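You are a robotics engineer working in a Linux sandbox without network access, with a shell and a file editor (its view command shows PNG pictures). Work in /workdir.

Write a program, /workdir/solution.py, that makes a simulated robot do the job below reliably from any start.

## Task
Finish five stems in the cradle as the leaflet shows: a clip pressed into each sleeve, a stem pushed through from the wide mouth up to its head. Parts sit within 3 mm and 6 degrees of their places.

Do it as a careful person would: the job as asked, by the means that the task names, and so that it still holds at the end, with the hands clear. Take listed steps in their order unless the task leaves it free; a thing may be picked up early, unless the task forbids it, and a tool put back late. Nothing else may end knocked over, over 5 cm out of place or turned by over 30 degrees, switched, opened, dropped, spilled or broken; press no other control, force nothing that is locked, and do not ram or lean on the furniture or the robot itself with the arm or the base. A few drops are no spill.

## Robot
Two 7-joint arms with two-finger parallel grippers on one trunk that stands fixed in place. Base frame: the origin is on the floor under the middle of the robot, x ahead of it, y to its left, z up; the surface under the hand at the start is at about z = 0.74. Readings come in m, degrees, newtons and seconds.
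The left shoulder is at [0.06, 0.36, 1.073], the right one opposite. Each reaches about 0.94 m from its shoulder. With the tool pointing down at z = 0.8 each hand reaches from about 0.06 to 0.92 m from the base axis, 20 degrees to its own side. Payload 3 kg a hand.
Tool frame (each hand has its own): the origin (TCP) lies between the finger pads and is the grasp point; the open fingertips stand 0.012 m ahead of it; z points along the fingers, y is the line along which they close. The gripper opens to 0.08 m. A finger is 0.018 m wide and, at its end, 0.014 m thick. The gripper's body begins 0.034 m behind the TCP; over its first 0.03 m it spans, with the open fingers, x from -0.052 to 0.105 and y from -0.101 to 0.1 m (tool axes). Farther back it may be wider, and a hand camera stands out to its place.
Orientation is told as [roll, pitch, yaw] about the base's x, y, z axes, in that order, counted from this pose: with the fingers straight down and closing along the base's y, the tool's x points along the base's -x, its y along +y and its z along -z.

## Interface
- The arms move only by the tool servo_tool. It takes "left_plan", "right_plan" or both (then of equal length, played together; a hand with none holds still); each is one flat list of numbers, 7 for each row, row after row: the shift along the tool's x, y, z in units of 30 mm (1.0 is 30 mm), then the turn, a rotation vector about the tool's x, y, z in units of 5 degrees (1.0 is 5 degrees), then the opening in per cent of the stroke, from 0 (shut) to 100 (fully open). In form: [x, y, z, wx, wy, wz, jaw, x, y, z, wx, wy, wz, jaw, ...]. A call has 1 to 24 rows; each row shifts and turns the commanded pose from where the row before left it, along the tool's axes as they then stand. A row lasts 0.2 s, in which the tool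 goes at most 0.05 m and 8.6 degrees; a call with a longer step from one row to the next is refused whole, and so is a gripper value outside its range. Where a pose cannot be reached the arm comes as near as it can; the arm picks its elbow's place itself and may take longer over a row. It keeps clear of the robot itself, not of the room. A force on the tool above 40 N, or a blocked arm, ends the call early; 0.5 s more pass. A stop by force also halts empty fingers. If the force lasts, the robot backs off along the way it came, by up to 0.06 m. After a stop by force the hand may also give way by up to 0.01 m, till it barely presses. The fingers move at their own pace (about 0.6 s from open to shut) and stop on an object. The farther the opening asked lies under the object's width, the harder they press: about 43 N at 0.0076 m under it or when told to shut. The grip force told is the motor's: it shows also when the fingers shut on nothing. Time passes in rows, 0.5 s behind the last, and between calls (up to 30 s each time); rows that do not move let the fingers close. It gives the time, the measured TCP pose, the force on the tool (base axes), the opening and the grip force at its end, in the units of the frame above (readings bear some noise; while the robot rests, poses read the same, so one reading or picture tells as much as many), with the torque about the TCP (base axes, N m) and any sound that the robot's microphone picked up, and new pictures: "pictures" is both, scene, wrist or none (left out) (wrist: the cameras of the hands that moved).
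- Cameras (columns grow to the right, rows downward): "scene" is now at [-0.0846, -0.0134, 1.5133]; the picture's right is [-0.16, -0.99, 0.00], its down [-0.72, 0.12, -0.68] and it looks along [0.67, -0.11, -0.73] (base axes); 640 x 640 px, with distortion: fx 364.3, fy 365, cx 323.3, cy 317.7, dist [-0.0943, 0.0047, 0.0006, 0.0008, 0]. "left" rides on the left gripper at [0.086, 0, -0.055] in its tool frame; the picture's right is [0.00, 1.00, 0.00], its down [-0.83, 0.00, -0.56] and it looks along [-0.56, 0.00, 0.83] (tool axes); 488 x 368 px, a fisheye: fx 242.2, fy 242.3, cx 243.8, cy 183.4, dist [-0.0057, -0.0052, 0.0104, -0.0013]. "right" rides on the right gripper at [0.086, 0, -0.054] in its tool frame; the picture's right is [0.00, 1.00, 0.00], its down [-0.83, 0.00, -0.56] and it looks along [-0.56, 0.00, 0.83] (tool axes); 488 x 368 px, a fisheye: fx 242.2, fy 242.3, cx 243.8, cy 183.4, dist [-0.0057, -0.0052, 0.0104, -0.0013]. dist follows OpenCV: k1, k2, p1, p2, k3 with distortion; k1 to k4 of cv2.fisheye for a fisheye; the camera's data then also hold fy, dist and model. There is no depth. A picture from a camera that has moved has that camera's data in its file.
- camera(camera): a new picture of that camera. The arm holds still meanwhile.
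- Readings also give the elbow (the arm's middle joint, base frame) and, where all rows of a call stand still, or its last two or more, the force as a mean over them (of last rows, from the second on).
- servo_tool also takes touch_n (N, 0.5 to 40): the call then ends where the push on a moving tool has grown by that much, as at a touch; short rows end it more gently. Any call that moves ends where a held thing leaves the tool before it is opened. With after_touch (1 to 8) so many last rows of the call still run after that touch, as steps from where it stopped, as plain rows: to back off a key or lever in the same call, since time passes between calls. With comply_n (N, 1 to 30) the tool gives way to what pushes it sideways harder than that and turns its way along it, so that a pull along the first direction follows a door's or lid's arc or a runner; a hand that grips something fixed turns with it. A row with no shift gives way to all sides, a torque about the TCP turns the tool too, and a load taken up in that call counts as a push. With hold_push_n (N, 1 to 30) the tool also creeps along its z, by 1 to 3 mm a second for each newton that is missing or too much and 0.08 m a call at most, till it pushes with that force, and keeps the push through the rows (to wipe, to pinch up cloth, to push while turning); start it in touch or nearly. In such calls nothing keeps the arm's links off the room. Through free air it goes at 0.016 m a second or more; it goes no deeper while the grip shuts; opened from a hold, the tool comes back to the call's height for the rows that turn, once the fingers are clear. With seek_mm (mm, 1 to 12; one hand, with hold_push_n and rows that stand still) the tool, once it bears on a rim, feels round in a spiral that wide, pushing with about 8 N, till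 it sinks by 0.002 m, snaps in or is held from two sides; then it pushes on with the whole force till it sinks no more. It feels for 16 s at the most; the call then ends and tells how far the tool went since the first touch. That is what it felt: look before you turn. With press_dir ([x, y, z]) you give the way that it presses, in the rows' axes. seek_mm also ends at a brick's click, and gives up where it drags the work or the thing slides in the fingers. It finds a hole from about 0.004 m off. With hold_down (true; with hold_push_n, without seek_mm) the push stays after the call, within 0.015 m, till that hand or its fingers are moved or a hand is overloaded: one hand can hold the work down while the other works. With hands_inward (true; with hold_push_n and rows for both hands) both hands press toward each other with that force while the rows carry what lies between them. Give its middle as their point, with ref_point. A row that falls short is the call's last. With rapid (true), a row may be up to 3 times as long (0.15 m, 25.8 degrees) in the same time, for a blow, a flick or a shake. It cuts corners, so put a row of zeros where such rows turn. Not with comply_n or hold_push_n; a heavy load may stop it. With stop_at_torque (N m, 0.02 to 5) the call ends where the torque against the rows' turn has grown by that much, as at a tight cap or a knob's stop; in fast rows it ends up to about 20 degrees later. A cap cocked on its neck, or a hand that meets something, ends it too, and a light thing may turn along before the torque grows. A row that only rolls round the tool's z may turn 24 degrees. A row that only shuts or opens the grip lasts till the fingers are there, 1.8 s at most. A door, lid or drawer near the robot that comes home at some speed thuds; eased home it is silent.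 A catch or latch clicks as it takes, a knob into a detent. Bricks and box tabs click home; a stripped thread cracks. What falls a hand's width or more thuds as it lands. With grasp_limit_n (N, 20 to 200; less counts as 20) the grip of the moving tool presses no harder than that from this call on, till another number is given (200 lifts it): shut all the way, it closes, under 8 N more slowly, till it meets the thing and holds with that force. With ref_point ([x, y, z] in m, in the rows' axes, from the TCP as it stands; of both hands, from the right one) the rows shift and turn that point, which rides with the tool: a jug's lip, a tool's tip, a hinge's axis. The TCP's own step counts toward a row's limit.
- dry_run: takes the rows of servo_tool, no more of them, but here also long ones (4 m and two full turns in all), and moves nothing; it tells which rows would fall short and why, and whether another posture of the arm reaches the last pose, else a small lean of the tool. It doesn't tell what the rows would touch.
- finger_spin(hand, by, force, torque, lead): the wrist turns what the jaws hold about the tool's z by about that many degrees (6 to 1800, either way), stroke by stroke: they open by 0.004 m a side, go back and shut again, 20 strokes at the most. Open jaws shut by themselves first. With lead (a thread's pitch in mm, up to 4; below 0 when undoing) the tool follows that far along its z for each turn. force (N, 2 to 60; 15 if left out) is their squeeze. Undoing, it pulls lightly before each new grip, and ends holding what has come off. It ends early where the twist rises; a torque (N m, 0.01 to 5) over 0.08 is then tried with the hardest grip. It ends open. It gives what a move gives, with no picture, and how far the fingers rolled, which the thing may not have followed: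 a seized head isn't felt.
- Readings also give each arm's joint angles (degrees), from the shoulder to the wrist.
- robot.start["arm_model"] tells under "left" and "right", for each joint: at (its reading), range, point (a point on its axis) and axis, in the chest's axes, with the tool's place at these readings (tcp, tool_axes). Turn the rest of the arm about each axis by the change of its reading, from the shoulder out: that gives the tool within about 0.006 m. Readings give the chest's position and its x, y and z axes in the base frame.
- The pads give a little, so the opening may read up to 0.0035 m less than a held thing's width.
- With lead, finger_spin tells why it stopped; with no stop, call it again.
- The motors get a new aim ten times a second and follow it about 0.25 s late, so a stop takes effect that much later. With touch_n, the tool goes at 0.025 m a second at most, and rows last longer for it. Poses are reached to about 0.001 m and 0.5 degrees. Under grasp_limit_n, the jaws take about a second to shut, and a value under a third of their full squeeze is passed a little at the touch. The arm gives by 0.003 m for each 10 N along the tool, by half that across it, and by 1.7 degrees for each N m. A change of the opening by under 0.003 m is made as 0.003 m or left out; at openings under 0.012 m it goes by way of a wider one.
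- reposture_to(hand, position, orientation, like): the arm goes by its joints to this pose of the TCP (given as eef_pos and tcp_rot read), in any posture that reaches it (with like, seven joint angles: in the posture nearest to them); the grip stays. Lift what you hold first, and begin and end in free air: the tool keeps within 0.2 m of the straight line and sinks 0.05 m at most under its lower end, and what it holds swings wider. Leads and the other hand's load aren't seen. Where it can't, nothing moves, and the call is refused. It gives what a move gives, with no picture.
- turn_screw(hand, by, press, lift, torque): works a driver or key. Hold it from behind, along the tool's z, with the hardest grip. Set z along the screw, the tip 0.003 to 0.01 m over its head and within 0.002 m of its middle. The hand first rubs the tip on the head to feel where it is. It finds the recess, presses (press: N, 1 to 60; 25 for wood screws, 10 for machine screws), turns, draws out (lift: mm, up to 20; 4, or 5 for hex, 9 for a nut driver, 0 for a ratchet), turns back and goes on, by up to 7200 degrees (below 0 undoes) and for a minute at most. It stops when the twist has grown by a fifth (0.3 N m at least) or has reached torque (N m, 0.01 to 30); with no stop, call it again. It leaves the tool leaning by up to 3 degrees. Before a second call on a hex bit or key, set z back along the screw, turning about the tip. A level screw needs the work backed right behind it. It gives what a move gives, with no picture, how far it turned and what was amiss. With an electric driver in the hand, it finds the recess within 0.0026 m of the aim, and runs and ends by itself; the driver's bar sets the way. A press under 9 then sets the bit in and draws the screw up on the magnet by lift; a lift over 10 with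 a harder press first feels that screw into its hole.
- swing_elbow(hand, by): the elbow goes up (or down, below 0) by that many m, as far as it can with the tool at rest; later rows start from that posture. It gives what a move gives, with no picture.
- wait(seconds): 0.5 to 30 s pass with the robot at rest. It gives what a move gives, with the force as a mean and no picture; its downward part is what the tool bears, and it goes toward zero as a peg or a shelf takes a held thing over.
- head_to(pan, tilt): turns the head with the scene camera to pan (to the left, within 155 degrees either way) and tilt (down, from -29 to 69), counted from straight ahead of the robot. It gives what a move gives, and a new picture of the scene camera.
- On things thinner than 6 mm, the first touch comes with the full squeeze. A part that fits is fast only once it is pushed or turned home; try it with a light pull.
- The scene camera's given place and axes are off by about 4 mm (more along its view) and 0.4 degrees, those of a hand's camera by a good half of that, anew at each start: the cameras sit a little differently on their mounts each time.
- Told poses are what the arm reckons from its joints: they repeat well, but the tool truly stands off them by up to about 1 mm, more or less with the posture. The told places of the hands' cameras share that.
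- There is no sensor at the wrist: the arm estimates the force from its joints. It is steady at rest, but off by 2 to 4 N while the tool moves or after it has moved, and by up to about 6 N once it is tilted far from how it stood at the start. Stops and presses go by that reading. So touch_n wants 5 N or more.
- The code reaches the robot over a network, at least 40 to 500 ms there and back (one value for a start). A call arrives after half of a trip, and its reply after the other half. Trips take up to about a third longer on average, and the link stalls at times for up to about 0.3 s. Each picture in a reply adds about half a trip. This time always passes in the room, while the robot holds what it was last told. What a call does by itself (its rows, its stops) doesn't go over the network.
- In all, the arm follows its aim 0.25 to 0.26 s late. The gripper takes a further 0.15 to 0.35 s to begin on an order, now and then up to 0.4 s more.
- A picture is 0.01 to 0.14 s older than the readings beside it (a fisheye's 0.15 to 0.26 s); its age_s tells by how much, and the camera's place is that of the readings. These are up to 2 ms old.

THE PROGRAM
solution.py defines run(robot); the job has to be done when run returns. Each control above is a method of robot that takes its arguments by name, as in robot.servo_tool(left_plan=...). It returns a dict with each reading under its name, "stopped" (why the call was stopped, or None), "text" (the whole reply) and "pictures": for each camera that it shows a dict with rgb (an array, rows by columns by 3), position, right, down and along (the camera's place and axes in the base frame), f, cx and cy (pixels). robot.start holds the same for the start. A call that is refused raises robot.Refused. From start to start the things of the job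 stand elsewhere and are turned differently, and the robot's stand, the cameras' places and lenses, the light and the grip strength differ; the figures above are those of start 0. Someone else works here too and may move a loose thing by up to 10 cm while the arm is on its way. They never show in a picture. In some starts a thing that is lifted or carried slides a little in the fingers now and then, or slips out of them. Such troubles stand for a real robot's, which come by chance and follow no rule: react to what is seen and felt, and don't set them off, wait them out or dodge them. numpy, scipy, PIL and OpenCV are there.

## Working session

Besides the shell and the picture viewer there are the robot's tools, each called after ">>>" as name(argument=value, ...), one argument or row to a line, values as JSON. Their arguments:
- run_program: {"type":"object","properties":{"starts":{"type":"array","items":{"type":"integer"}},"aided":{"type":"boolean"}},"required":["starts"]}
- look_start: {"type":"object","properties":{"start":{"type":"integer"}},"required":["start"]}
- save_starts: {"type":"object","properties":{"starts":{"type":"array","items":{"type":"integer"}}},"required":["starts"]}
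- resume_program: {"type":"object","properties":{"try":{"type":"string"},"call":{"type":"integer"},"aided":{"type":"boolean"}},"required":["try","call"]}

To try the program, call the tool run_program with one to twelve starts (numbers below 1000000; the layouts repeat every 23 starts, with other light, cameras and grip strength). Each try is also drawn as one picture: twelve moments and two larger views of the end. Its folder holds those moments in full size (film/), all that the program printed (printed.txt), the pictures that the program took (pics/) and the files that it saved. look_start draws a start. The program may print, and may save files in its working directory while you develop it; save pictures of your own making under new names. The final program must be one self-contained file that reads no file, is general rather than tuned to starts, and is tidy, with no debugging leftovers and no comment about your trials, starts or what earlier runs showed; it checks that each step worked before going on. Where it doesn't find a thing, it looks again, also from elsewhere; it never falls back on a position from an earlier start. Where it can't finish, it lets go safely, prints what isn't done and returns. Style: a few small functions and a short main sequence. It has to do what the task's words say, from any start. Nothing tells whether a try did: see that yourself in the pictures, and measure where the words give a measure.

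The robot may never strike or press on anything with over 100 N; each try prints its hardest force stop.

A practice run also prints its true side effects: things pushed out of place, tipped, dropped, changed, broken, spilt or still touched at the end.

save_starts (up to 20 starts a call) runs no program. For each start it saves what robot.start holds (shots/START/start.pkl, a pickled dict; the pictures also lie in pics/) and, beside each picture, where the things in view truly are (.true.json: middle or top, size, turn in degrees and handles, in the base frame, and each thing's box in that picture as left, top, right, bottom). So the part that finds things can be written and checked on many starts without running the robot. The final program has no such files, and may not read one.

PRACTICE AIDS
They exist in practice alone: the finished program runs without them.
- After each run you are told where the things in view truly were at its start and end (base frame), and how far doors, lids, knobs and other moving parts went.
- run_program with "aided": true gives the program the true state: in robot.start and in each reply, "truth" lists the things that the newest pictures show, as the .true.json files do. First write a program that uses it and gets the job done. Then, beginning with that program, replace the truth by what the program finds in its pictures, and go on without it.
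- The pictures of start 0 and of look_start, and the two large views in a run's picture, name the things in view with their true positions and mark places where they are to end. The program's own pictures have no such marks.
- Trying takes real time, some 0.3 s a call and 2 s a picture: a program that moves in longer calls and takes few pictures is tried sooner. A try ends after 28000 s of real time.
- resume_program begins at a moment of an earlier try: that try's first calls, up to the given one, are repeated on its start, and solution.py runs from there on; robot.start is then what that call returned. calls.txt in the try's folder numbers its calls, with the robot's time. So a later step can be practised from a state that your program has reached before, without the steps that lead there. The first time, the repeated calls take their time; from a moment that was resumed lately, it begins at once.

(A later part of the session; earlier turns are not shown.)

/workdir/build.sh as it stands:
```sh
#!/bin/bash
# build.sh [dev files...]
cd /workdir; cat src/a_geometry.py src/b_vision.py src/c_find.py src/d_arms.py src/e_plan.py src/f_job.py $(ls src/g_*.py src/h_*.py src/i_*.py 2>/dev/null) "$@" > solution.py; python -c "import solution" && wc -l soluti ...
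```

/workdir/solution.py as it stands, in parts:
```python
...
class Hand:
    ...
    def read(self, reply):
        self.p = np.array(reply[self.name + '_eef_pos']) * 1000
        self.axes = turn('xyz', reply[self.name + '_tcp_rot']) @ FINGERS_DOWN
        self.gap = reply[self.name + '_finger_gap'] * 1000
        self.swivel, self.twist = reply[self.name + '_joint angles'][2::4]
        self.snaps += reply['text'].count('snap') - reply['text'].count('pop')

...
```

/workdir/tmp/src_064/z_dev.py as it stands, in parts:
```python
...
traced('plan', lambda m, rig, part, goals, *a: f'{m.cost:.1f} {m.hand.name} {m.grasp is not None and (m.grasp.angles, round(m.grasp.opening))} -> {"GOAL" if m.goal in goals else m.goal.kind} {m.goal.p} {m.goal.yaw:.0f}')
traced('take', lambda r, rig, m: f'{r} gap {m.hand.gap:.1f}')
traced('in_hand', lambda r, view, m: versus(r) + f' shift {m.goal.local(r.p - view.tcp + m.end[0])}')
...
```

>>> resume_program(
  try="064_start83",
  call=795,
  aided=true,
)

```text
start 83: the program crashed; ended at 1527 s after 20 calls; force stops 0; side effects: th stem3 is still touched; picture: runs/066_start83/film.png
truly, at the start (base frame, m): bare sleeve middle [0.636, 0.308, 0.748], turned -83.0 degrees; bare stem middle [0.797, -0.198, 0.755], turned -2.0 degrees; bare sleeve middle [0.802, 0.304, 0.748], turned -13.0 degrees; bare stem middle [0.794, -0.234, 0.755], turned -4.0 degrees; bare sleeve middle [0.776, 0.23, 0.748], turned -167.0 degrees; bare stem middle [0.791, -0.27, 0.755], turned -5.0 degrees; bare sleeve middle [0.562, 0.282, 0.748], turned 43.0 degrees; bare stem middle [0.787, -0.305, 0.755], turned -6.0 degrees; bare sleeve middle [0.874, 0.227, 0.748], turned -143.0 degrees; bare stem middle [0.784, -0.341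, 0.755], turned -8.0 degrees; roller clip middle [0.574, 0.193, 0.742], turned -110.0 degrees; roller clip middle [0.624, 0.051, 0.742], turned -169.0 degrees; tied white cord middle [0.633, -0.199, 0.745]; tied white cord middle [0.629, -0.231, 0.745]; tied white cord middle [0.625, -0.266, 0.745]; tied white cord middle [0.621, -0.3, 0.744]
truly, at the end (base frame, m): bare sleeve middle [0.86, -0.016, 0.776], turned 90.0 degrees; bare stem middle [0.861, 0.035, 0.774], turned 90.0 degrees; bare sleeve middle [0.68, -0.016, 0.776], turned 90.0 degrees; bare stem middle [0.815, 0.035, 0.774], turned 90.0 degrees; bare sleeve middle [0.77, -0.017, 0.776], turned 90.0 degrees; bare stem middle [0.77, -0.198, 0.79], turned 90.0 degrees; bare sleeve middle [0.725, -0.017, 0.776], turned 90.0 degrees; bare sleeve middle [0.815, -0.016, 0.776], turned 90.0 degrees; stem rest middle [0.804, -0.271, 0.746], turned -95.0 degrees; tied white cord middle [0.845, -0.116, 0.754]; tied white cord middle [0.87, -0.124, 0.752]; tied white cord middle [0.735, -0.347, 0.754]; flat brown box right lid wing middle [0.614, 0.551, 0.741], turned to 0.0 degrees (shut 90.0, open 0.0); clip bar middle [0.593, 0.032, 0.746], turned -89.0 degrees; flat brown box right back ear middle [0.604, 0.65, 0.741], turned to 0.0 degrees (shut 90.0, open 0.0); flat brown box lid middle [0.715, 0.554, 0.741], turned to 0.0 degrees (shut 90.0, open 0.0)
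truly, parts that move: white tip turns from 0 (shut) to 90 (open) degrees: 1.7 at the start, 1.7 to 1.7 on the way, 1.7 at the end; flat brown box right lid wing turns from 90 (shut) to 0 (open) degrees: 0 at the start, 0 to 0 on the way, 0 at the end; flat brown box right back ear turns from 90 (shut) to 0 (open) degrees: 0 at the start, 0 to 0 on the way, 0 at the end; flat brown box lid turns from 90 (shut) to 0 (open) degrees: 0 at the start, 0 to 0 on the way, 0 at the end
[790] gap at resume 79.8 [740.    4.6 811.1] 0.0 t: 1494.3
left_eef_pos: [0.4823, 0.5401, 1.0191]
left_tcp_rot: [0.2, 0.0, -90.3]
left_contact_force: [0.2, -0.1, 0.3]
left_mean force: [0.32, -0.15, 0.36]
left_ft_torque: [0.07, -0.14, -0.05]
left_finger_gap: 0.0
left_grip_force: 22.8
left_joint angles: [-15.6, -11.6, -7.4, 139.8, -1.7, 51.5, -112.1
[791] stems [861  35 774] y90 t0 | [815  35 774] y90 t0 | [ 769 -126  763] y90 t46
[810] ## real 28
Traceback (most recent call last):
  File "solution.py", line 1960, in run
    try: _run(Proxy(robot))
         ~~~~^^^^^^^^^^^^^^
  File "solution.py", line 1825, in run
    assemble(rig)
    ~~~~~~~~^^^^^
  File "solution.py", line 1811, in assemble
    STEPS[kind](rig, todo[kind])
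    ~~~~~~~~~~~^^^^^^^^^^^^^^^^^
  File "solution.py", line 1990, in _first
    bring_home(rig, stations[0], 0)
    ~~~~~~~~~~^^^^^^^^^^^^^^^^^^^^^
  File "solution.py", line 1882, in g
    try: r = f(*a, **k)
             ~^^^^^^^^^
  File "solution.py", line 1756, in bring_home
    elif attempt > 1 and withdraw(rig, sleeve, attempt / 6):
                         ~~~~~~~~^^^^^^^^^^^^^^^^^^^^^^^^^^
  File "solution.py", line 1882, in g
    try: r = f(*a, **k)
             ~^^^^^^^^^
  File "solution.py", line 1725, in withdraw
    if set_aside(rig, stem, doubt, drawn=depth + 80):
       ~~~~~~~~~^^^^^^^^^^^^^^^^^^^^^^^^^^^^^^^^^^^^
  File "solution.py", line 1882, in g
    try: r = f(*a, **k)
             ~^^^^^^^^^
  File "solution.py", line 1529, in set_aside
    if move.cost == np.inf or not take(rig, move, drawn):
                                  ~~~~^^^^^^^^^^^^^^^^^^
  File "solution.py", line 1884, in g
    (say if loud else note)('##', name, describe(r, *a), f'{time.time() - t0:.0f}s')
                                        ~~~~~~~~^^^^^^^
TypeError: <lambda>() takes 3 positional arguments but 4 were given
```

```bash
cd /workdir && . tmp/f.sh && f 066_start83 790 812; sed -i "s/traced('take', lambda r, rig, m: /traced('take', lambda r, rig, m, *a: /" src/z_dev.py && ./build.sh src/z_dev.py tmp/x_res.py
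```

```text
[790] gap at resume 79.8 [740.    4.6 811.1] 0.0 t: 1494.3
[791] stems [861  35 774] y90 t0 | [815  35 774] y90 t0 | [ 769 -126  763] y90 t46
[792] r 4 [739.9   2.8 816.7] [  0.3  19.9 120.1] F [-1.1  1.2  0.2] gap 79.8    
[793] r 1 [740.    2.9 811.9] [  0.3  19.9 120.1] F [-1.3  0.3  0.2] gap 79.8  {'touch_n': 8}  
[794] r 2 [739.9   3.  812. ] [  0.3  19.9 120.1] F [-1.3  0.3  0.2] gap 79.8    
[796] r 4 [739.8   2.9 831.9] [  0.3  19.9 120.1] F [-2.2  0.  -0.3] gap 79.8    
[797] r 2 [739.8   2.9 831.9] [  0.3  19.9 120.1] F [-2.3  0.  -0.3] gap 79.8    
[799] r 4 [740.    2.9 851.7] [  0.3  19.9 120.1] F [-1.2  1.  -0.1] gap 79.8    
[800] r 2 [739.9   3.  851.5] [  0.3  19.9 120.1] F [-1.2  1.  -0.2] gap 79.8    
[802] r 7 [ 739.5 -131.6  903. ] [  0.3  19.9 120.1] F [-1.3  0.4  0.3] gap 79.8    
[803] r 2 [ 739.5 -131.3  902.8] [  0.3  19.9 120.1] F [-1.3  0.4  0.3] gap 79.8    
[805] r 8 [ 770.7 -140.6  814.9] [ 0.   0.1 89.9] F [-0.4  0.8  0.8] gap 12.0    
[806] r 1 [ 770.1 -141.1  777.4] [ 0.   0.2 89.9] F [ 0.2 -0.4  1.3] gap 12.0  {'touch_n': 6}  
[807] r 1 [ 770.4 -141.   768.5] [ 0.   0.2 89.9] F [ 0.8 -1.1  0.9] gap 12.0  {'touch_n': 6}  
[808] r 1 [ 770.4 -140.9  768.6] [ 0.   0.2 89.9] F [ 0.8 -1.2  0.9] gap 5.1  {'grasp_limit_n': 30}  
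[809] r 2 [ 770.4 -213.4  771.9] [ 0.   0.1 89.9] F [-0.7 -0.7  1.5] gap 5.1  {'touch_n': 10}  
[810] r 3 [ 770.2 -213.7  796.1] [ 0.   0.2 89.9] F [-1.  -2.   0.5] gap 5.1    
[810] ## real 28
1993 solution.py
```

>>> resume_program(
  try="064_start83",
  call=795,
  aided=true,
)

```text
start 83: the program ran to its end; ended at 2000 s after 269 calls; force stops 1, the hardest at 40 N; side effects: none; picture: runs/067_start83/film.png
truly, at the start (base frame, m): bare sleeve middle [0.636, 0.308, 0.748], turned -83.0 degrees; bare stem middle [0.797, -0.198, 0.755], turned -2.0 degrees; bare sleeve middle [0.802, 0.304, 0.748], turned -13.0 degrees; bare stem middle [0.794, -0.234, 0.755], turned -4.0 degrees; bare sleeve middle [0.776, 0.23, 0.748], turned -167.0 degrees; bare stem middle [0.791, -0.27, 0.755], turned -5.0 degrees; bare sleeve middle [0.562, 0.282, 0.748], turned 43.0 degrees; bare stem middle [0.787, -0.305, 0.755], turned -6.0 degrees; bare sleeve middle [0.874, 0.227, 0.748], turned -143.0 degrees; bare stem middle [0.784, -0.341, 0.755], turned -8.0 degrees; roller clip middle [0.574, 0.193, 0.742], turned -110.0 degrees; roller clip middle [0.624, 0.051, 0.742], turned -169.0 degrees; tied white cord middle [0.633, -0.199, 0.745]; tied white cord middle [0.629, -0.231, 0.745]; tied white cord middle [0.625, -0.266, 0.745]; tied white cord middle [0.621, -0.3, 0.744]
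truly, at the end (base frame, m): bare sleeve middle [0.86, -0.016, 0.776], turned 90.0 degrees; bare stem middle [0.861, 0.035, 0.774], turned 90.0 degrees; bare sleeve middle [0.68, -0.016, 0.776], turned 90.0 degrees; bare stem middle [0.816, 0.035, 0.774], turned 90.0 degrees; bare sleeve middle [0.77, -0.016, 0.776], turned 91.0 degrees; bare stem middle [0.77, 0.035, 0.774], turned 91.0 degrees; bare sleeve middle [0.725, -0.016, 0.776], turned 90.0 degrees; bare stem middle [0.724, 0.035, 0.774], turned 90.0 degrees; bare sleeve middle [0.815, -0.017, 0.776], turned 90.0 degrees; bare stem middle [0.68, 0.035, 0.774], turned 90.0 degrees; roller clip middle [0.815, -0.015, 0.784], turned 90.0 degrees; roller clip middle [0.725, -0.014, 0.784], turned 90.0 degrees; roller clip middle [0.86, -0.014, 0.784], turned 91.0 degrees; roller clip middle [0.68, -0.014, 0.784], turned 90.0 degrees; roller clip middle [0.77, -0.014, 0.784], turned 91.0 degrees; flat brown box right lid wing middle [0.614, 0.551, 0.741], turned to 0.0 degrees (shut 90.0, open 0.0)
truly, parts that move: white tip turns from 0 (shut) to 90 (open) degrees: 8 at the start, 8 to 8 on the way, 8 at the end; white tip turns from 0 (shut) to 90 (open) degrees: 6.8 at the start, 6.8 to 6.8 on the way, 6.8 at the end; white tip turns from 0 (shut) to 90 (open) degrees: -4.8 at the start, -4.8 to -4.8 on the way, -4.8 at the end; flat brown box right lid wing turns from 90 (shut) to 0 (open) degrees: 0 at the start, 0 to 0 on the way, 0 at the end; flat brown box right back ear turns from 90 (shut) to 0 (open) degrees: 0 at the start, 0 to 0 on the way, 0 at the end; flat brown box lid turns from 90 (shut) to 0 (open) degrees: 0 at the start, 0 to 0 on the way, 0 at the end; white tip turns from 0 (shut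) to 90 (open) degrees: 1.7 at the start, -20.1 to 8 on the way, -1 at the end; white tip turns from 0 (shut) to 90 (open) degrees: -11.4 at the start, -11.4 to -11.4 on the way, -11.4 at the end
[790] gap at resume 79.8 [740.    4.6 811.1] 0.0 t: 1494.3
left_eef_pos: [0.4823, 0.5401, 1.0191]
left_tcp_rot: [0.2, 0.0, -90.3]
left_contact_force: [0.2, -0.1, 0.3]
left_mean force: [0.32, -0.15, 0.36]
left_ft_torque: [0.07, -0.14, -0.05]
left_finger_gap: 0.0
left_grip_force: 22.8
left_joint angles: [-15.6, -11.6, -7.4, 139.8, -1.7, 51.5, -112.1
[791] stems [861  35 774] y90 t0 | [815  35 774] y90 t0 | [ 769 -126  763] y90 t46 | [ 761 -522  744] y0 t0 | [ 760 -557  744] y0 t0
[821] ## withdraw True [861  35 774] y90 t0 | [815  35 774] y90 t0 | [ 769 -126  763] y90 t46 | [ 761 -522  744] y0 t0 | [ 760 -557  744] y0 t0 38s
[1059] ## real 513
```

```bash
cd /workdir && ./build.sh && cmp solution.py tmp/solution_065.py && echo SAME && wc -l solution.py && grep -n -i -E "debug|open\(|imwrite|\.save|truth|TODO|pickle|start [0-9]" solution.py | head -20; python -c "import ast;ast.parse(open('/workdir/solution.py').read());print('ok')"
```

```text
1832 solution.py
SAME
1832 solution.py
1808:    while todo := missing(rig.bench):
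1809:        kind = next(iter(todo))
1811:            STEPS[kind](rig, todo[kind])
ok
```

>>> run_program(
  starts=[86,87,88,89,90,91,92,93,94,95],
  aided=false,
)

```text
start 86: the program ran to its end; ended at 1393 s after 868 calls; force stops 1, the hardest at 40 N; side effects: none; picture: runs/068_start86/film.png
truly, at the start (base frame, m): bare sleeve middle [0.847, 0.317, 0.748], turned -169.0 degrees; bare stem middle [0.777, -0.137, 0.755], turned -7.0 degrees; bare sleeve middle [0.856, 0.215, 0.748], turned 14.0 degrees; bare stem middle [0.77, -0.173, 0.755], turned -9.0 degrees; bare sleeve middle [0.656, 0.387, 0.748], turned 111.0 degrees; bare stem middle [0.764, -0.208, 0.755], turned -10.0 degrees; bare sleeve middle [0.7, 0.254, 0.748], turned -92.0 degrees; bare stem middle [0.758, -0.243, 0.755], turned -11.0 degrees; bare sleeve middle [0.598, 0.241, 0.748], turned 150.0 degrees; bare stem middle [0.751, -0.278, 0.755], turned -13.0 degrees; roller clip middle [0.639, 0.188, 0.742], turned -9.0 degrees; roller clip middle [0.666, -0.074, 0.742], turned -44.0 degrees; tied white cord middle [0.592, -0.224, 0.744]; tied white cord middle [0.586, -0.256, 0.744]; tied white cord middle [0.599, -0.19, 0.745]; tied white cord middle [0.606, -0.155, 0.745]
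truly, at the end (base frame, m): bare sleeve middle [0.77, 0.034, 0.776], turned 90.0 degrees; bare stem middle [0.861, 0.085, 0.774], turned 89.0 degrees; bare sleeve middle [0.725, 0.034, 0.776], turned 90.0 degrees; bare stem middle [0.813, 0.085, 0.774], turned 92.0 degrees; bare sleeve middle [0.68, 0.034, 0.776], turned 90.0 degrees; bare stem middle [0.77, 0.085, 0.774], turned 91.0 degrees; bare sleeve middle [0.815, 0.034, 0.776], turned 91.0 degrees; bare stem middle [0.726, 0.085, 0.774], turned 90.0 degrees; bare sleeve middle [0.86, 0.034, 0.776], turned 90.0 degrees; bare stem middle [0.681, 0.085, 0.774], turned 90.0 degrees; roller clip middle [0.86, 0.036, 0.784], turned 89.0 degrees; roller clip middle [0.725, 0.036, 0.784], turned 90.0 degrees; roller clip middle [0.77, 0.036, 0.784], turned 90.0 degrees; roller clip middle [0.68, 0.036, 0.784], turned 90.0 degrees; roller clip middle [0.815, 0.036, 0.784], turned 91.0 degrees; flat brown box right lid wing middle [0.614, 0.601, 0.741], turned to 0.0 degrees (shut 90.0, open 0.0)
truly, parts that move: white tip turns from 0 (shut) to 90 (open) degrees: -5 at the start, -5 to -5 on the way, -5 at the end; white tip turns from 0 (shut) to 90 (open) degrees: 8 at the start, 8 to 8 on the way, 8 at the end; white tip turns from 0 (shut) to 90 (open) degrees: 3 at the start, 3 to 3 on the way, 3 at the end; white tip turns from 0 (shut) to 90 (open) degrees: -7 at the start, -7 to -7 on the way, -7 at the end; white tip turns from 0 (shut) to 90 (open) degrees: 4 at the start, 4 to 4 on the way, 4 at the end; flat brown box right lid wing turns from 90 (shut) to 0 (open) degrees: 0 at the start, 0 to 0 on the way, 0 at the end; flat brown box lid flap turns from 90 (shut) to 0 (open) degrees: 0 at the start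, 0 to 0 on the way, 0 at the end; white tip turns from 0 (shut) to 90 (open) degrees: 4 at the start, -21.7 to 8.9 on the way, 0.4 at the end

start 87: the program ran to its end; ended at 1556 s after 916 calls; force stops 0; side effects: none; picture: runs/068_start87/film.png
truly, at the start (base frame, m): bare sleeve middle [0.807, 0.313, 0.748], turned 1.0 degrees; bare stem middle [0.828, -0.153, 0.755], turned 3.0 degrees; bare sleeve middle [0.588, 0.361, 0.748], turned 156.0 degrees; bare stem middle [0.829, -0.189, 0.755], turned 1.0 degrees; bare sleeve middle [0.888, 0.397, 0.748], turned 146.0 degrees; bare stem middle [0.829, -0.225, 0.755], turned 0.0 degrees; bare sleeve middle [0.719, 0.333, 0.748], turned -98.0 degrees; bare stem middle [0.829, -0.26, 0.755], turned -1.0 degrees; bare sleeve middle [0.848, -0.078, 0.748], turned -30.0 degrees; bare stem middle [0.83, -0.296, 0.755], turned -3.0 degrees; red washer middle [0.695, -0.615, 0.743], turned -90.0 degrees; clip bar middle [0.597, 0.083, 0.746], turned -90.0 degrees; buffer spring middle [0.775, -0.61, 0.75], turned -90.0 degrees
truly, at the end (base frame, m): bare sleeve middle [0.77, 0.034, 0.776], turned 90.0 degrees; bare stem middle [0.861, 0.085, 0.774], turned 90.0 degrees; bare sleeve middle [0.86, 0.034, 0.776], turned 90.0 degrees; bare stem middle [0.815, 0.085, 0.774], turned 90.0 degrees; bare sleeve middle [0.68, 0.034, 0.776], turned 90.0 degrees; bare stem middle [0.771, 0.085, 0.774], turned 90.0 degrees; bare sleeve middle [0.815, 0.034, 0.776], turned 90.0 degrees; bare stem middle [0.726, 0.085, 0.774], turned 90.0 degrees; bare sleeve middle [0.725, 0.034, 0.776], turned 90.0 degrees; bare stem middle [0.68, 0.085, 0.774], turned 90.0 degrees; roller clip middle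 [0.68, 0.036, 0.784], turned 89.0 degrees; roller clip middle [0.77, 0.036, 0.784], turned 90.0 degrees; roller clip middle [0.86, 0.036, 0.784], turned 90.0 degrees; roller clip middle [0.725, 0.036, 0.784], turned 90.0 degrees; roller clip middle [0.815, 0.036, 0.784], turned 90.0 degrees; flat brown box right lid wing middle [0.614, 0.601, 0.741], turned to 0.0 degrees (shut 90.0, open 0.0)
truly, parts that move: flat brown box right lid wing turns from 90 (shut) to 0 (open) degrees: 0 at the start, 0 to 0 on the way, 0 at the end; flat brown box right back ear turns from 90 (shut) to 0 (open) degrees: 0 at the start, 0 to 0 on the way, 0 at the end; flat brown box lid flap turns from 90 (shut) to 0 (open) degrees: 0 at the start, 0 to 0 on the way, 0 at the end; flat brown box lid turns from 90 (shut) to 0 (open) degrees: 0 at the start, 0 to 0 on the way, 0 at the end; flat brown box back wall turns from 90 (shut) to 0 (open) degrees: -0 at the start, -0 to -0 on the way, -0 at the end; white tip turns from 0 (shut) to 90 (open) degrees: -5 at the start, -5 to -5 on the way, -5 at the end; white tip turns from 0 (shut) to 90 (open) degrees: 8 at the start, 8 to 8 on the way, 8 at the end; white tip turns from 0 (shut) to 90 (open) degrees: 3 at the start, 3 to 3 on the way, 3 at the end

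start 88: the program ran to its end; ended at 1349 s after 786 calls; force stops 0; side effects: none; picture: runs/068_start88/film.png
truly, at the start (base frame, m): bare sleeve middle [0.608, 0.345, 0.748], turned -75.0 degrees; bare stem middle [0.761, -0.146, 0.755], turned 16.0 degrees; bare sleeve middle [0.727, 0.303, 0.748], turned 70.0 degrees; bare stem middle [0.769, -0.181, 0.755], turned 14.0 degrees; bare sleeve middle [0.718, 0.407, 0.748], turned 80.0 degrees; bare stem middle [0.777, -0.216, 0.755], turned 13.0 degrees; bare sleeve middle [0.878, 0.272, 0.748], turned -5.0 degrees; bare stem middle [0.785, -0.251, 0.755], turned 12.0 degrees; bare sleeve middle [0.614, 0.241, 0.748], turned -110.0 degrees; bare stem middle [0.793, -0.286, 0.755], turned 10.0 degrees; roller clip middle [0.635, -0.031, 0.742], turned 42.0 degrees; clip bar middle [0.597, 0.083, 0.746], turned -90.0 degrees; tied white cord middle [0.611, -0.229, 0.745]; tied white cord middle [0.605, -0.198, 0.745]; tied white cord middle [0.618, -0.264, 0.745]; tied white cord middle [0.625, -0.298, 0.744]
truly, at the end (base frame, m): bare sleeve middle [0.77, 0.034, 0.776], turned 90.0 degrees; bare stem middle [0.861, 0.085, 0.774], turned 90.0 degrees; bare sleeve middle [0.815, 0.034, 0.776], turned 90.0 degrees; bare stem middle [0.815, 0.085, 0.774], turned 90.0 degrees; bare sleeve middle [0.68, 0.034, 0.776], turned 90.0 degrees; bare stem middle [0.771, 0.085, 0.774], turned 90.0 degrees; bare sleeve middle [0.725, 0.034, 0.776], turned 90.0 degrees; bare stem middle [0.726, 0.085, 0.774], turned 89.0 degrees; bare sleeve middle [0.86, 0.034, 0.776], turned 89.0 degrees; bare stem middle [0.681, 0.085, 0.774], turned 89.0 degrees; roller clip middle [0.77, 0.036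, 0.784], turned 90.0 degrees; roller clip middle [0.725, 0.036, 0.784], turned 89.0 degrees; roller clip middle [0.68, 0.036, 0.784], turned 90.0 degrees; roller clip middle [0.815, 0.036, 0.784], turned 90.0 degrees; roller clip middle [0.86, 0.036, 0.784], turned 89.0 degrees; flat brown box right lid wing middle [0.614, 0.601, 0.741], turned to 0.0 degrees (shut 90.0, open 0.0)
truly, parts that move: flat brown box right lid wing turns from 90 (shut) to 0 (open) degrees: 0 at the start, 0 to 0 on the way, 0 at the end; white tip turns from 0 (shut) to 90 (open) degrees: 3 at the start, -19.5 to 11.9 on the way, 2.2 at the end; white tip turns from 0 (shut) to 90 (open) degrees: -5 at the start, -5 to -5 on the way, -5 at the end; white tip turns from 0 (shut) to 90 (open) degrees: 8 at the start, 8 to 8 on the way, 8 at the end; white tip turns from 0 (shut) to 90 (open) degrees: 3 at the start, 3 to 3 on the way, 3 at the end; white tip turns from 0 (shut) to 90 (open) degrees: 4 at the start, 4 to 4 on the way, 4 at the end; white tip turns from 0 (shut) to 90 (open) degrees: -7 at the start, -7 to -7 on the way, -7 at the end; flat brown box lid flap turns from 90 (shut) to 0 (open) degrees: 0 at the start, 0 to 0 on the way, 0 at the end

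start 89: the program ran to its end; ended at 1381 s after 733 calls; force stops 1, the hardest at 40 N; side effects: none; picture: runs/068_start89/film.png
truly, at the start (base frame, m): bare sleeve middle [0.589, 0.33, 0.748], turned 29.0 degrees; bare stem middle [0.775, -0.064, 0.755], turned -9.0 degrees; bare sleeve middle [0.635, 0.468, 0.748], turned 158.0 degrees; bare stem middle [0.768, -0.099, 0.755], turned -11.0 degrees; bare sleeve middle [0.818, 0.376, 0.748], turned 160.0 degrees; bare stem middle [0.76, -0.134, 0.755], turned -12.0 degrees; bare sleeve middle [0.687, 0.274, 0.748], turned 7.0 degrees; bare stem middle [0.753, -0.169, 0.755], turned -13.0 degrees; bare sleeve middle [0.793, 0.289, 0.748], turned -44.0 degrees; bare stem middle [0.746, -0.204, 0.755], turned -15.0 degrees; roller clip middle [0.612, 0.251, 0.742], turned -96.0 degrees; tied white cord middle [0.581, -0.177, 0.744]; tied white cord middle [0.588, -0.146, 0.744]; tied white cord middle [0.596, -0.112, 0.745]; tied white cord middle [0.604, -0.078, 0.745]; tied white cord middle [0.612, -0.047, 0.745]
truly, at the end (base frame, m): bare sleeve middle [0.77, 0.084, 0.776], turned 90.0 degrees; bare stem middle [0.861, 0.135, 0.774], turned 89.0 degrees; bare sleeve middle [0.86, 0.084, 0.776], turned 89.0 degrees; bare stem middle [0.815, 0.135, 0.774], turned 90.0 degrees; bare sleeve middle [0.725, 0.084, 0.776], turned 90.0 degrees; bare stem middle [0.771, 0.135, 0.774], turned 90.0 degrees; bare sleeve middle [0.815, 0.084, 0.776], turned 90.0 degrees; bare stem middle [0.725, 0.135, 0.774], turned 90.0 degrees; bare sleeve middle [0.68, 0.084, 0.776], turned 89.0 degrees; bare stem middle [0.68, 0.135, 0.774], turned 89.0 degrees; roller clip middle [0.68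, 0.086, 0.784], turned 90.0 degrees; roller clip middle [0.77, 0.086, 0.784], turned 90.0 degrees; roller clip middle [0.725, 0.086, 0.784], turned 90.0 degrees; roller clip middle [0.815, 0.086, 0.784], turned 90.0 degrees; roller clip middle [0.86, 0.086, 0.784], turned 90.0 degrees; flat brown box right lid wing middle [0.614, 0.651, 0.741], turned to 0.0 degrees (shut 90.0, open 0.0)
truly, parts that move: white tip turns from 0 (shut) to 90 (open) degrees: -5 at the start, -5 to -5 on the way, -5 at the end; white tip turns from 0 (shut) to 90 (open) degrees: 8 at the start, 8 to 8 on the way, 8 at the end; white tip turns from 0 (shut) to 90 (open) degrees: 3 at the start, 3 to 3 on the way, 3 at the end; white tip turns from 0 (shut) to 90 (open) degrees: -7 at the start, -7 to -7 on the way, -7 at the end; white tip turns from 0 (shut) to 90 (open) degrees: 4 at the start, 4 to 4 on the way, 4 at the end; flat brown box right lid wing turns from 90 (shut) to 0 (open) degrees: 0 at the start, 0 to 0 on the way, 0 at the end; flat brown box lid flap turns from 90 (shut) to 0 (open) degrees: 0 at the start, 0 to 0 on the way, 0 at the end; flat brown box lid turns from 90 (shut) to 0 (open) degrees: 0 at the start, 0 to 0 on the way, 0 at the end

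start 90: the program ran to its end; ended at 1276 s after 772 calls; force stops 0; side effects: none; picture: runs/068_start90/film.png
truly, at the start (base frame, m): bare sleeve middle [0.598, 0.216, 0.748], turned -168.0 degrees; bare stem middle [0.81, -0.158, 0.755], turned 4.0 degrees; bare sleeve middle [0.774, 0.398, 0.748], turned 42.0 degrees; bare stem middle [0.81, -0.194, 0.755], turned 2.0 degrees; bare sleeve middle [0.781, 0.269, 0.748], turned 10.0 degrees; bare stem middle [0.81, -0.229, 0.755], turned 1.0 degrees; bare sleeve middle [0.723, 0.207, 0.748], turned 159.0 degrees; bare stem middle [0.811, -0.265, 0.755], turned 0.0 degrees; bare sleeve middle [0.854, 0.432, 0.748], turned 87.0 degrees; bare stem middle [0.811, -0.301, 0.755], turned -2.0 degrees; roller clip middle [0.584, 0.3, 0.742], turned 155.0 degrees; roller clip middle [0.703, 0.311, 0.742], turned -174.0 degrees; roller clip middle [0.535, 0.23, 0.742], turned -36.0 degrees; clip bar middle [0.597, 0.083, 0.746], turned -90.0 degrees; tied white cord middle [0.645, -0.242, 0.745]; tied white cord middle [0.645, -0.278, 0.744]
truly, at the end (base frame, m): bare sleeve middle [0.86, 0.034, 0.776], turned 90.0 degrees; bare stem middle [0.86, 0.085, 0.774], turned 90.0 degrees; bare sleeve middle [0.725, 0.034, 0.776], turned 90.0 degrees; bare stem middle [0.815, 0.085, 0.774], turned 90.0 degrees; bare sleeve middle [0.68, 0.034, 0.776], turned 90.0 degrees; bare stem middle [0.77, 0.085, 0.774], turned 91.0 degrees; bare sleeve middle [0.77, 0.034, 0.776], turned 91.0 degrees; bare stem middle [0.724, 0.085, 0.774], turned 90.0 degrees; bare sleeve middle [0.815, 0.034, 0.776], turned 90.0 degrees; bare stem middle [0.68, 0.085, 0.774], turned 90.0 degrees; roller clip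 middle [0.86, 0.036, 0.784], turned 90.0 degrees; roller clip middle [0.77, 0.036, 0.784], turned 90.0 degrees; roller clip middle [0.68, 0.036, 0.784], turned 90.0 degrees; roller clip middle [0.815, 0.036, 0.784], turned 90.0 degrees; roller clip middle [0.725, 0.036, 0.784], turned 90.0 degrees; flat brown box right lid wing middle [0.614, 0.601, 0.741], turned to 0.0 degrees (shut 90.0, open 0.0)
truly, parts that move: flat brown box right lid wing turns from 90 (shut) to 0 (open) degrees: 0 at the start, 0 to 0 on the way, 0 at the end; white tip turns from 0 (shut) to 90 (open) degrees: -5 at the start, -19.1 to 8 on the way, -1.3 at the end; flat brown box lid flap turns from 90 (shut) to 0 (open) degrees: 0 at the start, 0 to 0 on the way, 0 at the end; flat brown box left lid wing turns from 90 (shut) to 0 (open) degrees: 0 at the start, 0 to 0 on the way, 0 at the end; flat brown box right back ear turns from 90 (shut) to 0 (open) degrees: 0 at the start, 0 to 0 on the way, 0 at the end

start 91: the program ran to its end; ended at 1431 s after 847 calls; force stops 1, the hardest at 40 N; side effects: none; picture: runs/068_start91/film.png
truly, at the start (base frame, m): bare sleeve middle [0.616, 0.36, 0.748], turned 116.0 degrees; bare stem middle [0.709, -0.095, 0.755], turned 14.0 degrees; bare sleeve middle [0.709, 0.422, 0.748], turned 66.0 degrees; bare stem middle [0.716, -0.13, 0.755], turned 12.0 degrees; bare sleeve middle [0.743, 0.297, 0.748], turned 172.0 degrees; bare stem middle [0.722, -0.165, 0.755], turned 11.0 degrees; bare sleeve middle [0.902, 0.451, 0.748], turned 30.0 degrees; bare stem middle [0.729, -0.201, 0.755], turned 10.0 degrees; bare sleeve middle [0.696, 0.353, 0.748], turned 174.0 degrees; bare stem middle [0.736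, -0.236, 0.755], turned 8.0 degrees; roller clip middle [0.634, -0.02, 0.742], turned 131.0 degrees; roller clip middle [0.641, 0.017, 0.742], turned 129.0 degrees; stem rest middle [0.736, -0.163, 0.746], turned -79.0 degrees; tied white cord middle [0.562, -0.207, 0.744]; tied white cord middle [0.567, -0.242, 0.744]; tied white cord middle [0.557, -0.172, 0.744]
truly, at the end (base frame, m): bare sleeve middle [0.77, 0.084, 0.776], turned 90.0 degrees; bare stem middle [0.861, 0.135, 0.774], turned 89.0 degrees; bare sleeve middle [0.68, 0.084, 0.776], turned 90.0 degrees; bare stem middle [0.815, 0.135, 0.774], turned 91.0 degrees; bare sleeve middle [0.815, 0.084, 0.776], turned 91.0 degrees; bare stem middle [0.769, 0.135, 0.774], turned 90.0 degrees; bare sleeve middle [0.725, 0.084, 0.776], turned 91.0 degrees; bare stem middle [0.724, 0.135, 0.774], turned 91.0 degrees; bare sleeve middle [0.86, 0.084, 0.776], turned 89.0 degrees; bare stem middle [0.679, 0.135, 0.774], turned 91.0 degrees; roller clip middle [0.815, 0.086, 0.784], turned 90.0 degrees; roller clip middle [0.77, 0.086, 0.784], turned 90.0 degrees; roller clip middle [0.86, 0.086, 0.784], turned 89.0 degrees; roller clip middle [0.68, 0.086, 0.784], turned 90.0 degrees; roller clip middle [0.725, 0.086, 0.784], turned 91.0 degrees; flat brown box right lid wing middle [0.614, 0.651, 0.741], turned to 0.0 degrees (shut 90.0, open 0.0)
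truly, parts that move: flat brown box right lid wing turns from 90 (shut) to 0 (open) degrees: 0 at the start, 0 to 0 on the way, 0 at the end; white tip turns from 0 (shut) to 90 (open) degrees: -5 at the start, -5 to -5 on the way, -5 at the end; white tip turns from 0 (shut) to 90 (open) degrees: 8 at the start, 8 to 8 on the way, 8 at the end; white tip turns from 0 (shut) to 90 (open) degrees: 3 at the start, 3 to 3 on the way, 3 at the end; white tip turns from 0 (shut) to 90 (open) degrees: -7 at the start, -7 to -7 on the way, -7 at the end; white tip turns from 0 (shut) to 90 (open) degrees: 4 at the start, 4 to 4 on the way, 4 at the end; flat brown box lid flap turns from 90 (shut) to 0 (open) degrees: 0 at the start, 0 to 0 on the way, 0 at the end; white tip turns from 0 (shut) to 90 (open) degrees: 4 at the start, -20.2 to 9.9 on the way, -3.7 at the end

start 92: the program ran to its end; ended at 1448 s after 835 calls; force stops 0; side effects: none; picture: runs/068_start92/film.png
truly, at the start (base frame, m): bare sleeve middle [0.587, 0.191, 0.748], turned 5.0 degrees; bare stem middle [0.7, -0.21, 0.755], turned 6.0 degrees; bare sleeve middle [0.587, 0.114, 0.748], turned 165.0 degrees; bare stem middle [0.702, -0.245, 0.755], turned 4.0 degrees; bare sleeve middle [0.849, 0.142, 0.748], turned -135.0 degrees; bare stem middle [0.704, -0.281, 0.755], turned 3.0 degrees; bare sleeve middle [0.725, 0.118, 0.748], turned -28.0 degrees; bare stem middle [0.706, -0.317, 0.755], turned 2.0 degrees; bare sleeve middle [0.795, 0.307, 0.748], turned 124.0 degrees; bare stem middle [0.708, -0.353, 0.755], turned 0.0 degrees; roller clip middle [0.652, -0.14, 0.742], turned -170.0 degrees; roller clip middle [0.644, -0.055, 0.742], turned 171.0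 degrees; tied white cord middle [0.54, -0.301, 0.74]; tied white cord middle [0.541, -0.336, 0.74]; tied white cord middle [0.539, -0.266, 0.741]; tied white cord middle [0.543, -0.368, 0.739]
truly, at the end (base frame, m): bare sleeve middle [0.68, -0.066, 0.776], turned 90.0 degrees; bare stem middle [0.86, -0.015, 0.774], turned 90.0 degrees; bare sleeve middle [0.77, -0.066, 0.776], turned 90.0 degrees; bare stem middle [0.813, -0.015, 0.774], turned 91.0 degrees; bare sleeve middle [0.86, -0.066, 0.776], turned 90.0 degrees; bare stem middle [0.769, -0.015, 0.774], turned 91.0 degrees; bare sleeve middle [0.815, -0.066, 0.776], turned 90.0 degrees; bare stem middle [0.724, -0.015, 0.774], turned 91.0 degrees; bare sleeve middle [0.725, -0.066, 0.776], turned 90.0 degrees; bare stem middle [0.679, -0.015, 0.774], turned 91.0 degrees; roller clip middle [0.68, -0.064, 0.784], turned 91.0 degrees; roller clip middle [0.86, -0.064, 0.784], turned 91.0 degrees; roller clip middle [0.77, -0.064, 0.784], turned 91.0 degrees; roller clip middle [0.725, -0.064, 0.784], turned 91.0 degrees; roller clip middle [0.815, -0.064, 0.784], turned 91.0 degrees; flat brown box right back ear middle [0.604, 0.6, 0.741], turned to 0.0 degrees (shut 90.0, open 0.0)
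truly, parts that move: flat brown box right back ear turns from 90 (shut) to 0 (open) degrees: 0 at the start, 0 to 0 on the way, 0 at the end; flat brown box right lid wing turns from 90 (shut) to 0 (open) degrees: 0 at the start, 0 to 0 on the way, 0 at the end; white tip turns from 0 (shut) to 90 (open) degrees: 3 at the start, -29.9 to 8 on the way, -6.4 at the end; white tip turns from 0 (shut) to 90 (open) degrees: -5 at the start, -5 to -5 on the way, -5 at the end; white tip turns from 0 (shut) to 90 (open) degrees: 8 at the start, 8 to 8 on the way, 8 at the end; white tip turns from 0 (shut) to 90 (open) degrees: 3 at the start, 3 to 3 on the way, 3 at the end; white tip turns from 0 (shut) to 90 (open) degrees: 4 at the start, 4 to 4 on the way, 4 at the end; white tip turns from 0 (shut) to 90 (open) degrees: -7 at the start, -7 to -7 on the way, -7 at the end

start 93: the program ran to its end; ended at 1439 s after 879 calls; force stops 0; side effects: none; picture: runs/068_start93/film.png
truly, at the start (base frame, m): bare sleeve middle [0.703, 0.214, 0.748], turned -141.0 degrees; bare stem middle [0.747, -0.2, 0.755], turned -2.0 degrees; bare sleeve middle [0.74, 0.365, 0.748], turned -48.0 degrees; bare stem middle [0.744, -0.235, 0.755], turned -4.0 degrees; bare sleeve middle [0.85, 0.322, 0.748], turned -2.0 degrees; bare stem middle [0.741, -0.271, 0.755], turned -5.0 degrees; bare sleeve middle [0.589, 0.257, 0.748], turned -165.0 degrees; bare stem middle [0.738, -0.307, 0.755], turned -6.0 degrees; bare sleeve middle [0.823, 0.198, 0.748], turned -94.0 degrees; bare stem middle [0.735, -0.342, 0.755], turned -8.0 degrees; tied white cord middle [0.579, -0.234, 0.745]; tied white cord middle [0.575, -0.269, 0.745]; tied white cord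 middle [0.583, -0.202, 0.745]; tied white cord middle [0.571, -0.304, 0.744]; tied white cord middle [0.568, -0.336, 0.744]; clip bar middle [0.597, 0.033, 0.746], turned -90.0 degrees
truly, at the end (base frame, m): bare sleeve middle [0.77, -0.016, 0.776], turned 90.0 degrees; bare stem middle [0.861, 0.035, 0.774], turned 90.0 degrees; bare sleeve middle [0.815, -0.016, 0.776], turned 91.0 degrees; bare stem middle [0.815, 0.035, 0.774], turned 91.0 degrees; bare sleeve middle [0.68, -0.016, 0.776], turned 90.0 degrees; bare stem middle [0.77, 0.035, 0.774], turned 90.0 degrees; bare sleeve middle [0.86, -0.016, 0.776], turned 90.0 degrees; bare stem middle [0.725, 0.035, 0.774], turned 90.0 degrees; bare sleeve middle [0.725, -0.016, 0.776], turned 90.0 degrees; bare stem middle [0.681, 0.035, 0.774], turned 90.0 degrees; roller clip middle [0.815, -0.014, 0.784], turned 91.0 degrees; roller clip middle [0.86, -0.014, 0.784], turned 89.0 degrees; roller clip middle [0.725, -0.014, 0.784], turned 90.0 degrees; roller clip middle [0.77, -0.014, 0.784], turned 91.0 degrees; roller clip middle [0.68, -0.014, 0.784], turned 90.0 degrees; flat brown box right lid wing middle [0.614, 0.551, 0.741], turned to 0.0 degrees (shut 90.0, open 0.0)
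truly, parts that move: flat brown box right lid wing turns from 90 (shut) to 0 (open) degrees: 0 at the start, 0 to 0 on the way, 0 at the end; white tip turns from 0 (shut) to 90 (open) degrees: 8 at the start, 8 to 8 on the way, 8 at the end; white tip turns from 0 (shut) to 90 (open) degrees: -5 at the start, -5 to -5 on the way, -5 at the end; white tip turns from 0 (shut) to 90 (open) degrees: 3 at the start, 3 to 3 on the way, 3 at the end; white tip turns from 0 (shut) to 90 (open) degrees: -7 at the start, -7 to -7 on the way, -7 at the end; white tip turns from 0 (shut) to 90 (open) degrees: 4 at the start, 4 to 4 on the way, 4 at the end; white tip turns from 0 (shut) to 90 (open) degrees: 4 at the start, -25.2 to 14 on the way, -0.2 at the end; flat brown box right back ear turns from 90 (shut) to 0 (open) degrees: 0 at the start, 0 to 0 on the way, 0 at the end

start 94: the program ran to its end; ended at 1263 s after 733 calls; force stops 1, the hardest at 40 N; side effects: none; picture: runs/068_start94/film.png
truly, at the start (base frame, m): bare sleeve middle [0.585, 0.289, 0.748], turned -20.0 degrees; bare stem middle [0.701, -0.081, 0.755], turned 19.0 degrees; bare sleeve middle [0.913, 0.423, 0.748], turned 54.0 degrees; bare stem middle [0.711, -0.115, 0.755], turned 17.0 degrees; bare sleeve middle [0.636, 0.45, 0.748], turned -141.0 degrees; bare stem middle [0.721, -0.15, 0.755], turned 16.0 degrees; bare sleeve middle [0.716, 0.28, 0.748], turned 164.0 degrees; bare stem middle [0.731, -0.184, 0.755], turned 15.0 degrees; bare sleeve middle [0.683, 0.376, 0.748], turned -169.0 degrees; bare stem middle [0.741, -0.218, 0.755], turned 13.0 degrees; roller clip middle [0.715, 0.01, 0.742], turned 125.0 degrees; roller clip middle [0.627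, 0.009, 0.742], turned 96.0 degrees; roller clip middle [0.566, -0.017, 0.742], turned -7.0 degrees; roller clip middle [0.577, 0.017, 0.742], turned 49.0 degrees; stem rest middle [0.734, -0.146, 0.746], turned -74.0 degrees; tied white cord middle [0.556, -0.173, 0.744]
truly, at the end (base frame, m): bare sleeve middle [0.86, 0.084, 0.776], turned 90.0 degrees; bare stem middle [0.86, 0.135, 0.774], turned 90.0 degrees; bare sleeve middle [0.68, 0.084, 0.776], turned 90.0 degrees; bare stem middle [0.814, 0.135, 0.774], turned 90.0 degrees; bare sleeve middle [0.725, 0.083, 0.776], turned 91.0 degrees; bare stem middle [0.77, 0.134, 0.774], turned 90.0 degrees; bare sleeve middle [0.815, 0.084, 0.776], turned 90.0 degrees; bare stem middle [0.724, 0.135, 0.774], turned 91.0 degrees; bare sleeve middle [0.77, 0.084, 0.776], turned 91.0 degrees; bare stem middle [0.679, 0.135, 0.774], turned 90.0 degrees; roller clip middle [0.68, 0.086, 0.784], turned 90.0 degrees; roller clip middle [0.86, 0.086, 0.784], turned 91.0 degrees; roller clip middle [0.725, 0.085, 0.784], turned 91.0 degrees; roller clip middle [0.77, 0.086, 0.784], turned 91.0 degrees; roller clip middle [0.815, 0.086, 0.784], turned 89.0 degrees; flat brown box right lid wing middle [0.615, 0.65, 0.741], turned to 0.0 degrees (shut 90.0, open 0.0)
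truly, parts that move: white tip turns from 0 (shut) to 90 (open) degrees: -5 at the start, -21.9 to 8 on the way, -4.3 at the end; white tip turns from 0 (shut) to 90 (open) degrees: -5 at the start, -5 to -5 on the way, -5 at the end; white tip turns from 0 (shut) to 90 (open) degrees: 8 at the start, 8 to 8 on the way, 8 at the end; white tip turns from 0 (shut) to 90 (open) degrees: 3 at the start, 3 to 3 on the way, 3 at the end; white tip turns from 0 (shut) to 90 (open) degrees: -7 at the start, -7 to -7 on the way, -7 at the end; white tip turns from 0 (shut) to 90 (open) degrees: 4 at the start, 4 to 4 on the way, 4 at the end; flat brown box right lid wing turns from 90 (shut) to 0 (open) degrees: 0 at the start, 0 to 0 on the way, 0 at the end; flat brown box lid flap turns from 90 (shut) to 0 (open) degrees: 0 at the start, 0 to 0 on the way, 0 at the end

start 95: the program ran to its end; ended at 1441 s after 787 calls; force stops 0; side effects: none; picture: runs/068_start95/film.png
truly, at the start (base frame, m): bare sleeve middle [0.741, 0.369, 0.748], turned -170.0 degrees; bare stem middle [0.741, -0.073, 0.755], turned -9.0 degrees; bare sleeve middle [0.606, 0.259, 0.748], turned 20.0 degrees; bare stem middle [0.733, -0.108, 0.755], turned -11.0 degrees; bare sleeve middle [0.669, 0.427, 0.748], turned -99.0 degrees; bare stem middle [0.726, -0.143, 0.755], turned -12.0 degrees; bare sleeve middle [0.652, 0.321, 0.748], turned 165.0 degrees; bare stem middle [0.719, -0.178, 0.755], turned -13.0 degrees; bare sleeve middle [0.79, 0.259, 0.748], turned 165.0 degrees; bare stem middle [0.712, -0.213, 0.755], turned -15.0 degrees; roller clip middle [0.636, 0.209, 0.742], turned -68.0 degrees; roller clip middle [0.555, -0.069, 0.742], turned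 -80.0 degrees; roller clip middle [0.606, -0.065, 0.742], turned 149.0 degrees; tied white cord middle [0.562, -0.121, 0.744]; tied white cord middle [0.57, -0.087, 0.745]; tied white cord middle [0.554, -0.155, 0.743]
truly, at the end (base frame, m): bare sleeve middle [0.815, 0.034, 0.776], turned 91.0 degrees; bare stem middle [0.861, 0.085, 0.774], turned 90.0 degrees; bare sleeve middle [0.68, 0.034, 0.776], turned 90.0 degrees; bare stem middle [0.813, 0.085, 0.774], turned 92.0 degrees; bare sleeve middle [0.725, 0.034, 0.776], turned 90.0 degrees; bare stem middle [0.77, 0.085, 0.774], turned 90.0 degrees; bare sleeve middle [0.86, 0.034, 0.776], turned 90.0 degrees; bare stem middle [0.725, 0.085, 0.774], turned 90.0 degrees; bare sleeve middle [0.77, 0.034, 0.776], turned 91.0 degrees; bare stem middle [0.679, 0.085, 0.774], turned 90.0 degrees; roller clip middle [0.68, 0.036, 0.784], turned 90.0 degrees; roller clip middle [0.815, 0.036, 0.784], turned 91.0 degrees; roller clip middle [0.86, 0.036, 0.784], turned 91.0 degrees; roller clip middle [0.77, 0.036, 0.784], turned 91.0 degrees; roller clip middle [0.725, 0.036, 0.784], turned 90.0 degrees; flat brown box right lid wing middle [0.615, 0.6, 0.741], turned to 0.0 degrees (shut 90.0, open 0.0)
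truly, parts that move: white tip turns from 0 (shut) to 90 (open) degrees: -5 at the start, -28.2 to 8 on the way, -3.4 at the end; white tip turns from 0 (shut) to 90 (open) degrees: -5 at the start, -5 to -5 on the way, -5 at the end; white tip turns from 0 (shut) to 90 (open) degrees: 8 at the start, 8 to 8 on the way, 8 at the end; white tip turns from 0 (shut) to 90 (open) degrees: 3 at the start, 3 to 3 on the way, 3 at the end; white tip turns from 0 (shut) to 90 (open) degrees: -7 at the start, -7 to -7 on the way, -7 at the end; white tip turns from 0 (shut) to 90 (open) degrees: 4 at the start, 4 to 4 on the way, 4 at the end; flat brown box right lid wing turns from 90 (shut) to 0 (open) degrees: 0 at the start, 0 to 0 on the way, 0 at the end; flat brown box right back ear turns from 90 (shut) to 0 (open) degrees: 0 at the start, 0 to 0 on the way, 0 at the end
```

```bash
cd /workdir && for s in 86 87 88 89 90 91 92 93 94 95; do echo "== $s"; cat runs/068_start$s/printed.txt | cut -c1-220; done; echo; ls runs/068_start86; head -5 runs/068_start86/calls.txt; for s in 86 89 91 94; do echo "== $s"; grep -n -i -E "force|stopp" runs/068_start$s/calls.txt | cut -c1-200 | head -8; done; cmp solution.py tmp/solution_065.py && echo SAME
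```

```text
== 86
== 87
== 88
== 89
== 90
== 91
== 92
== 93
== 94
== 95

calls.txt
film
film.png
pics
printed.txt
solution.py
1 2.9 s servo_tool
2 5.4 s servo_tool
3 6.4 s servo_tool
4 6.4 s camera
5 10.3 s servo_tool
== 86
== 89
== 91
== 94
SAME
```

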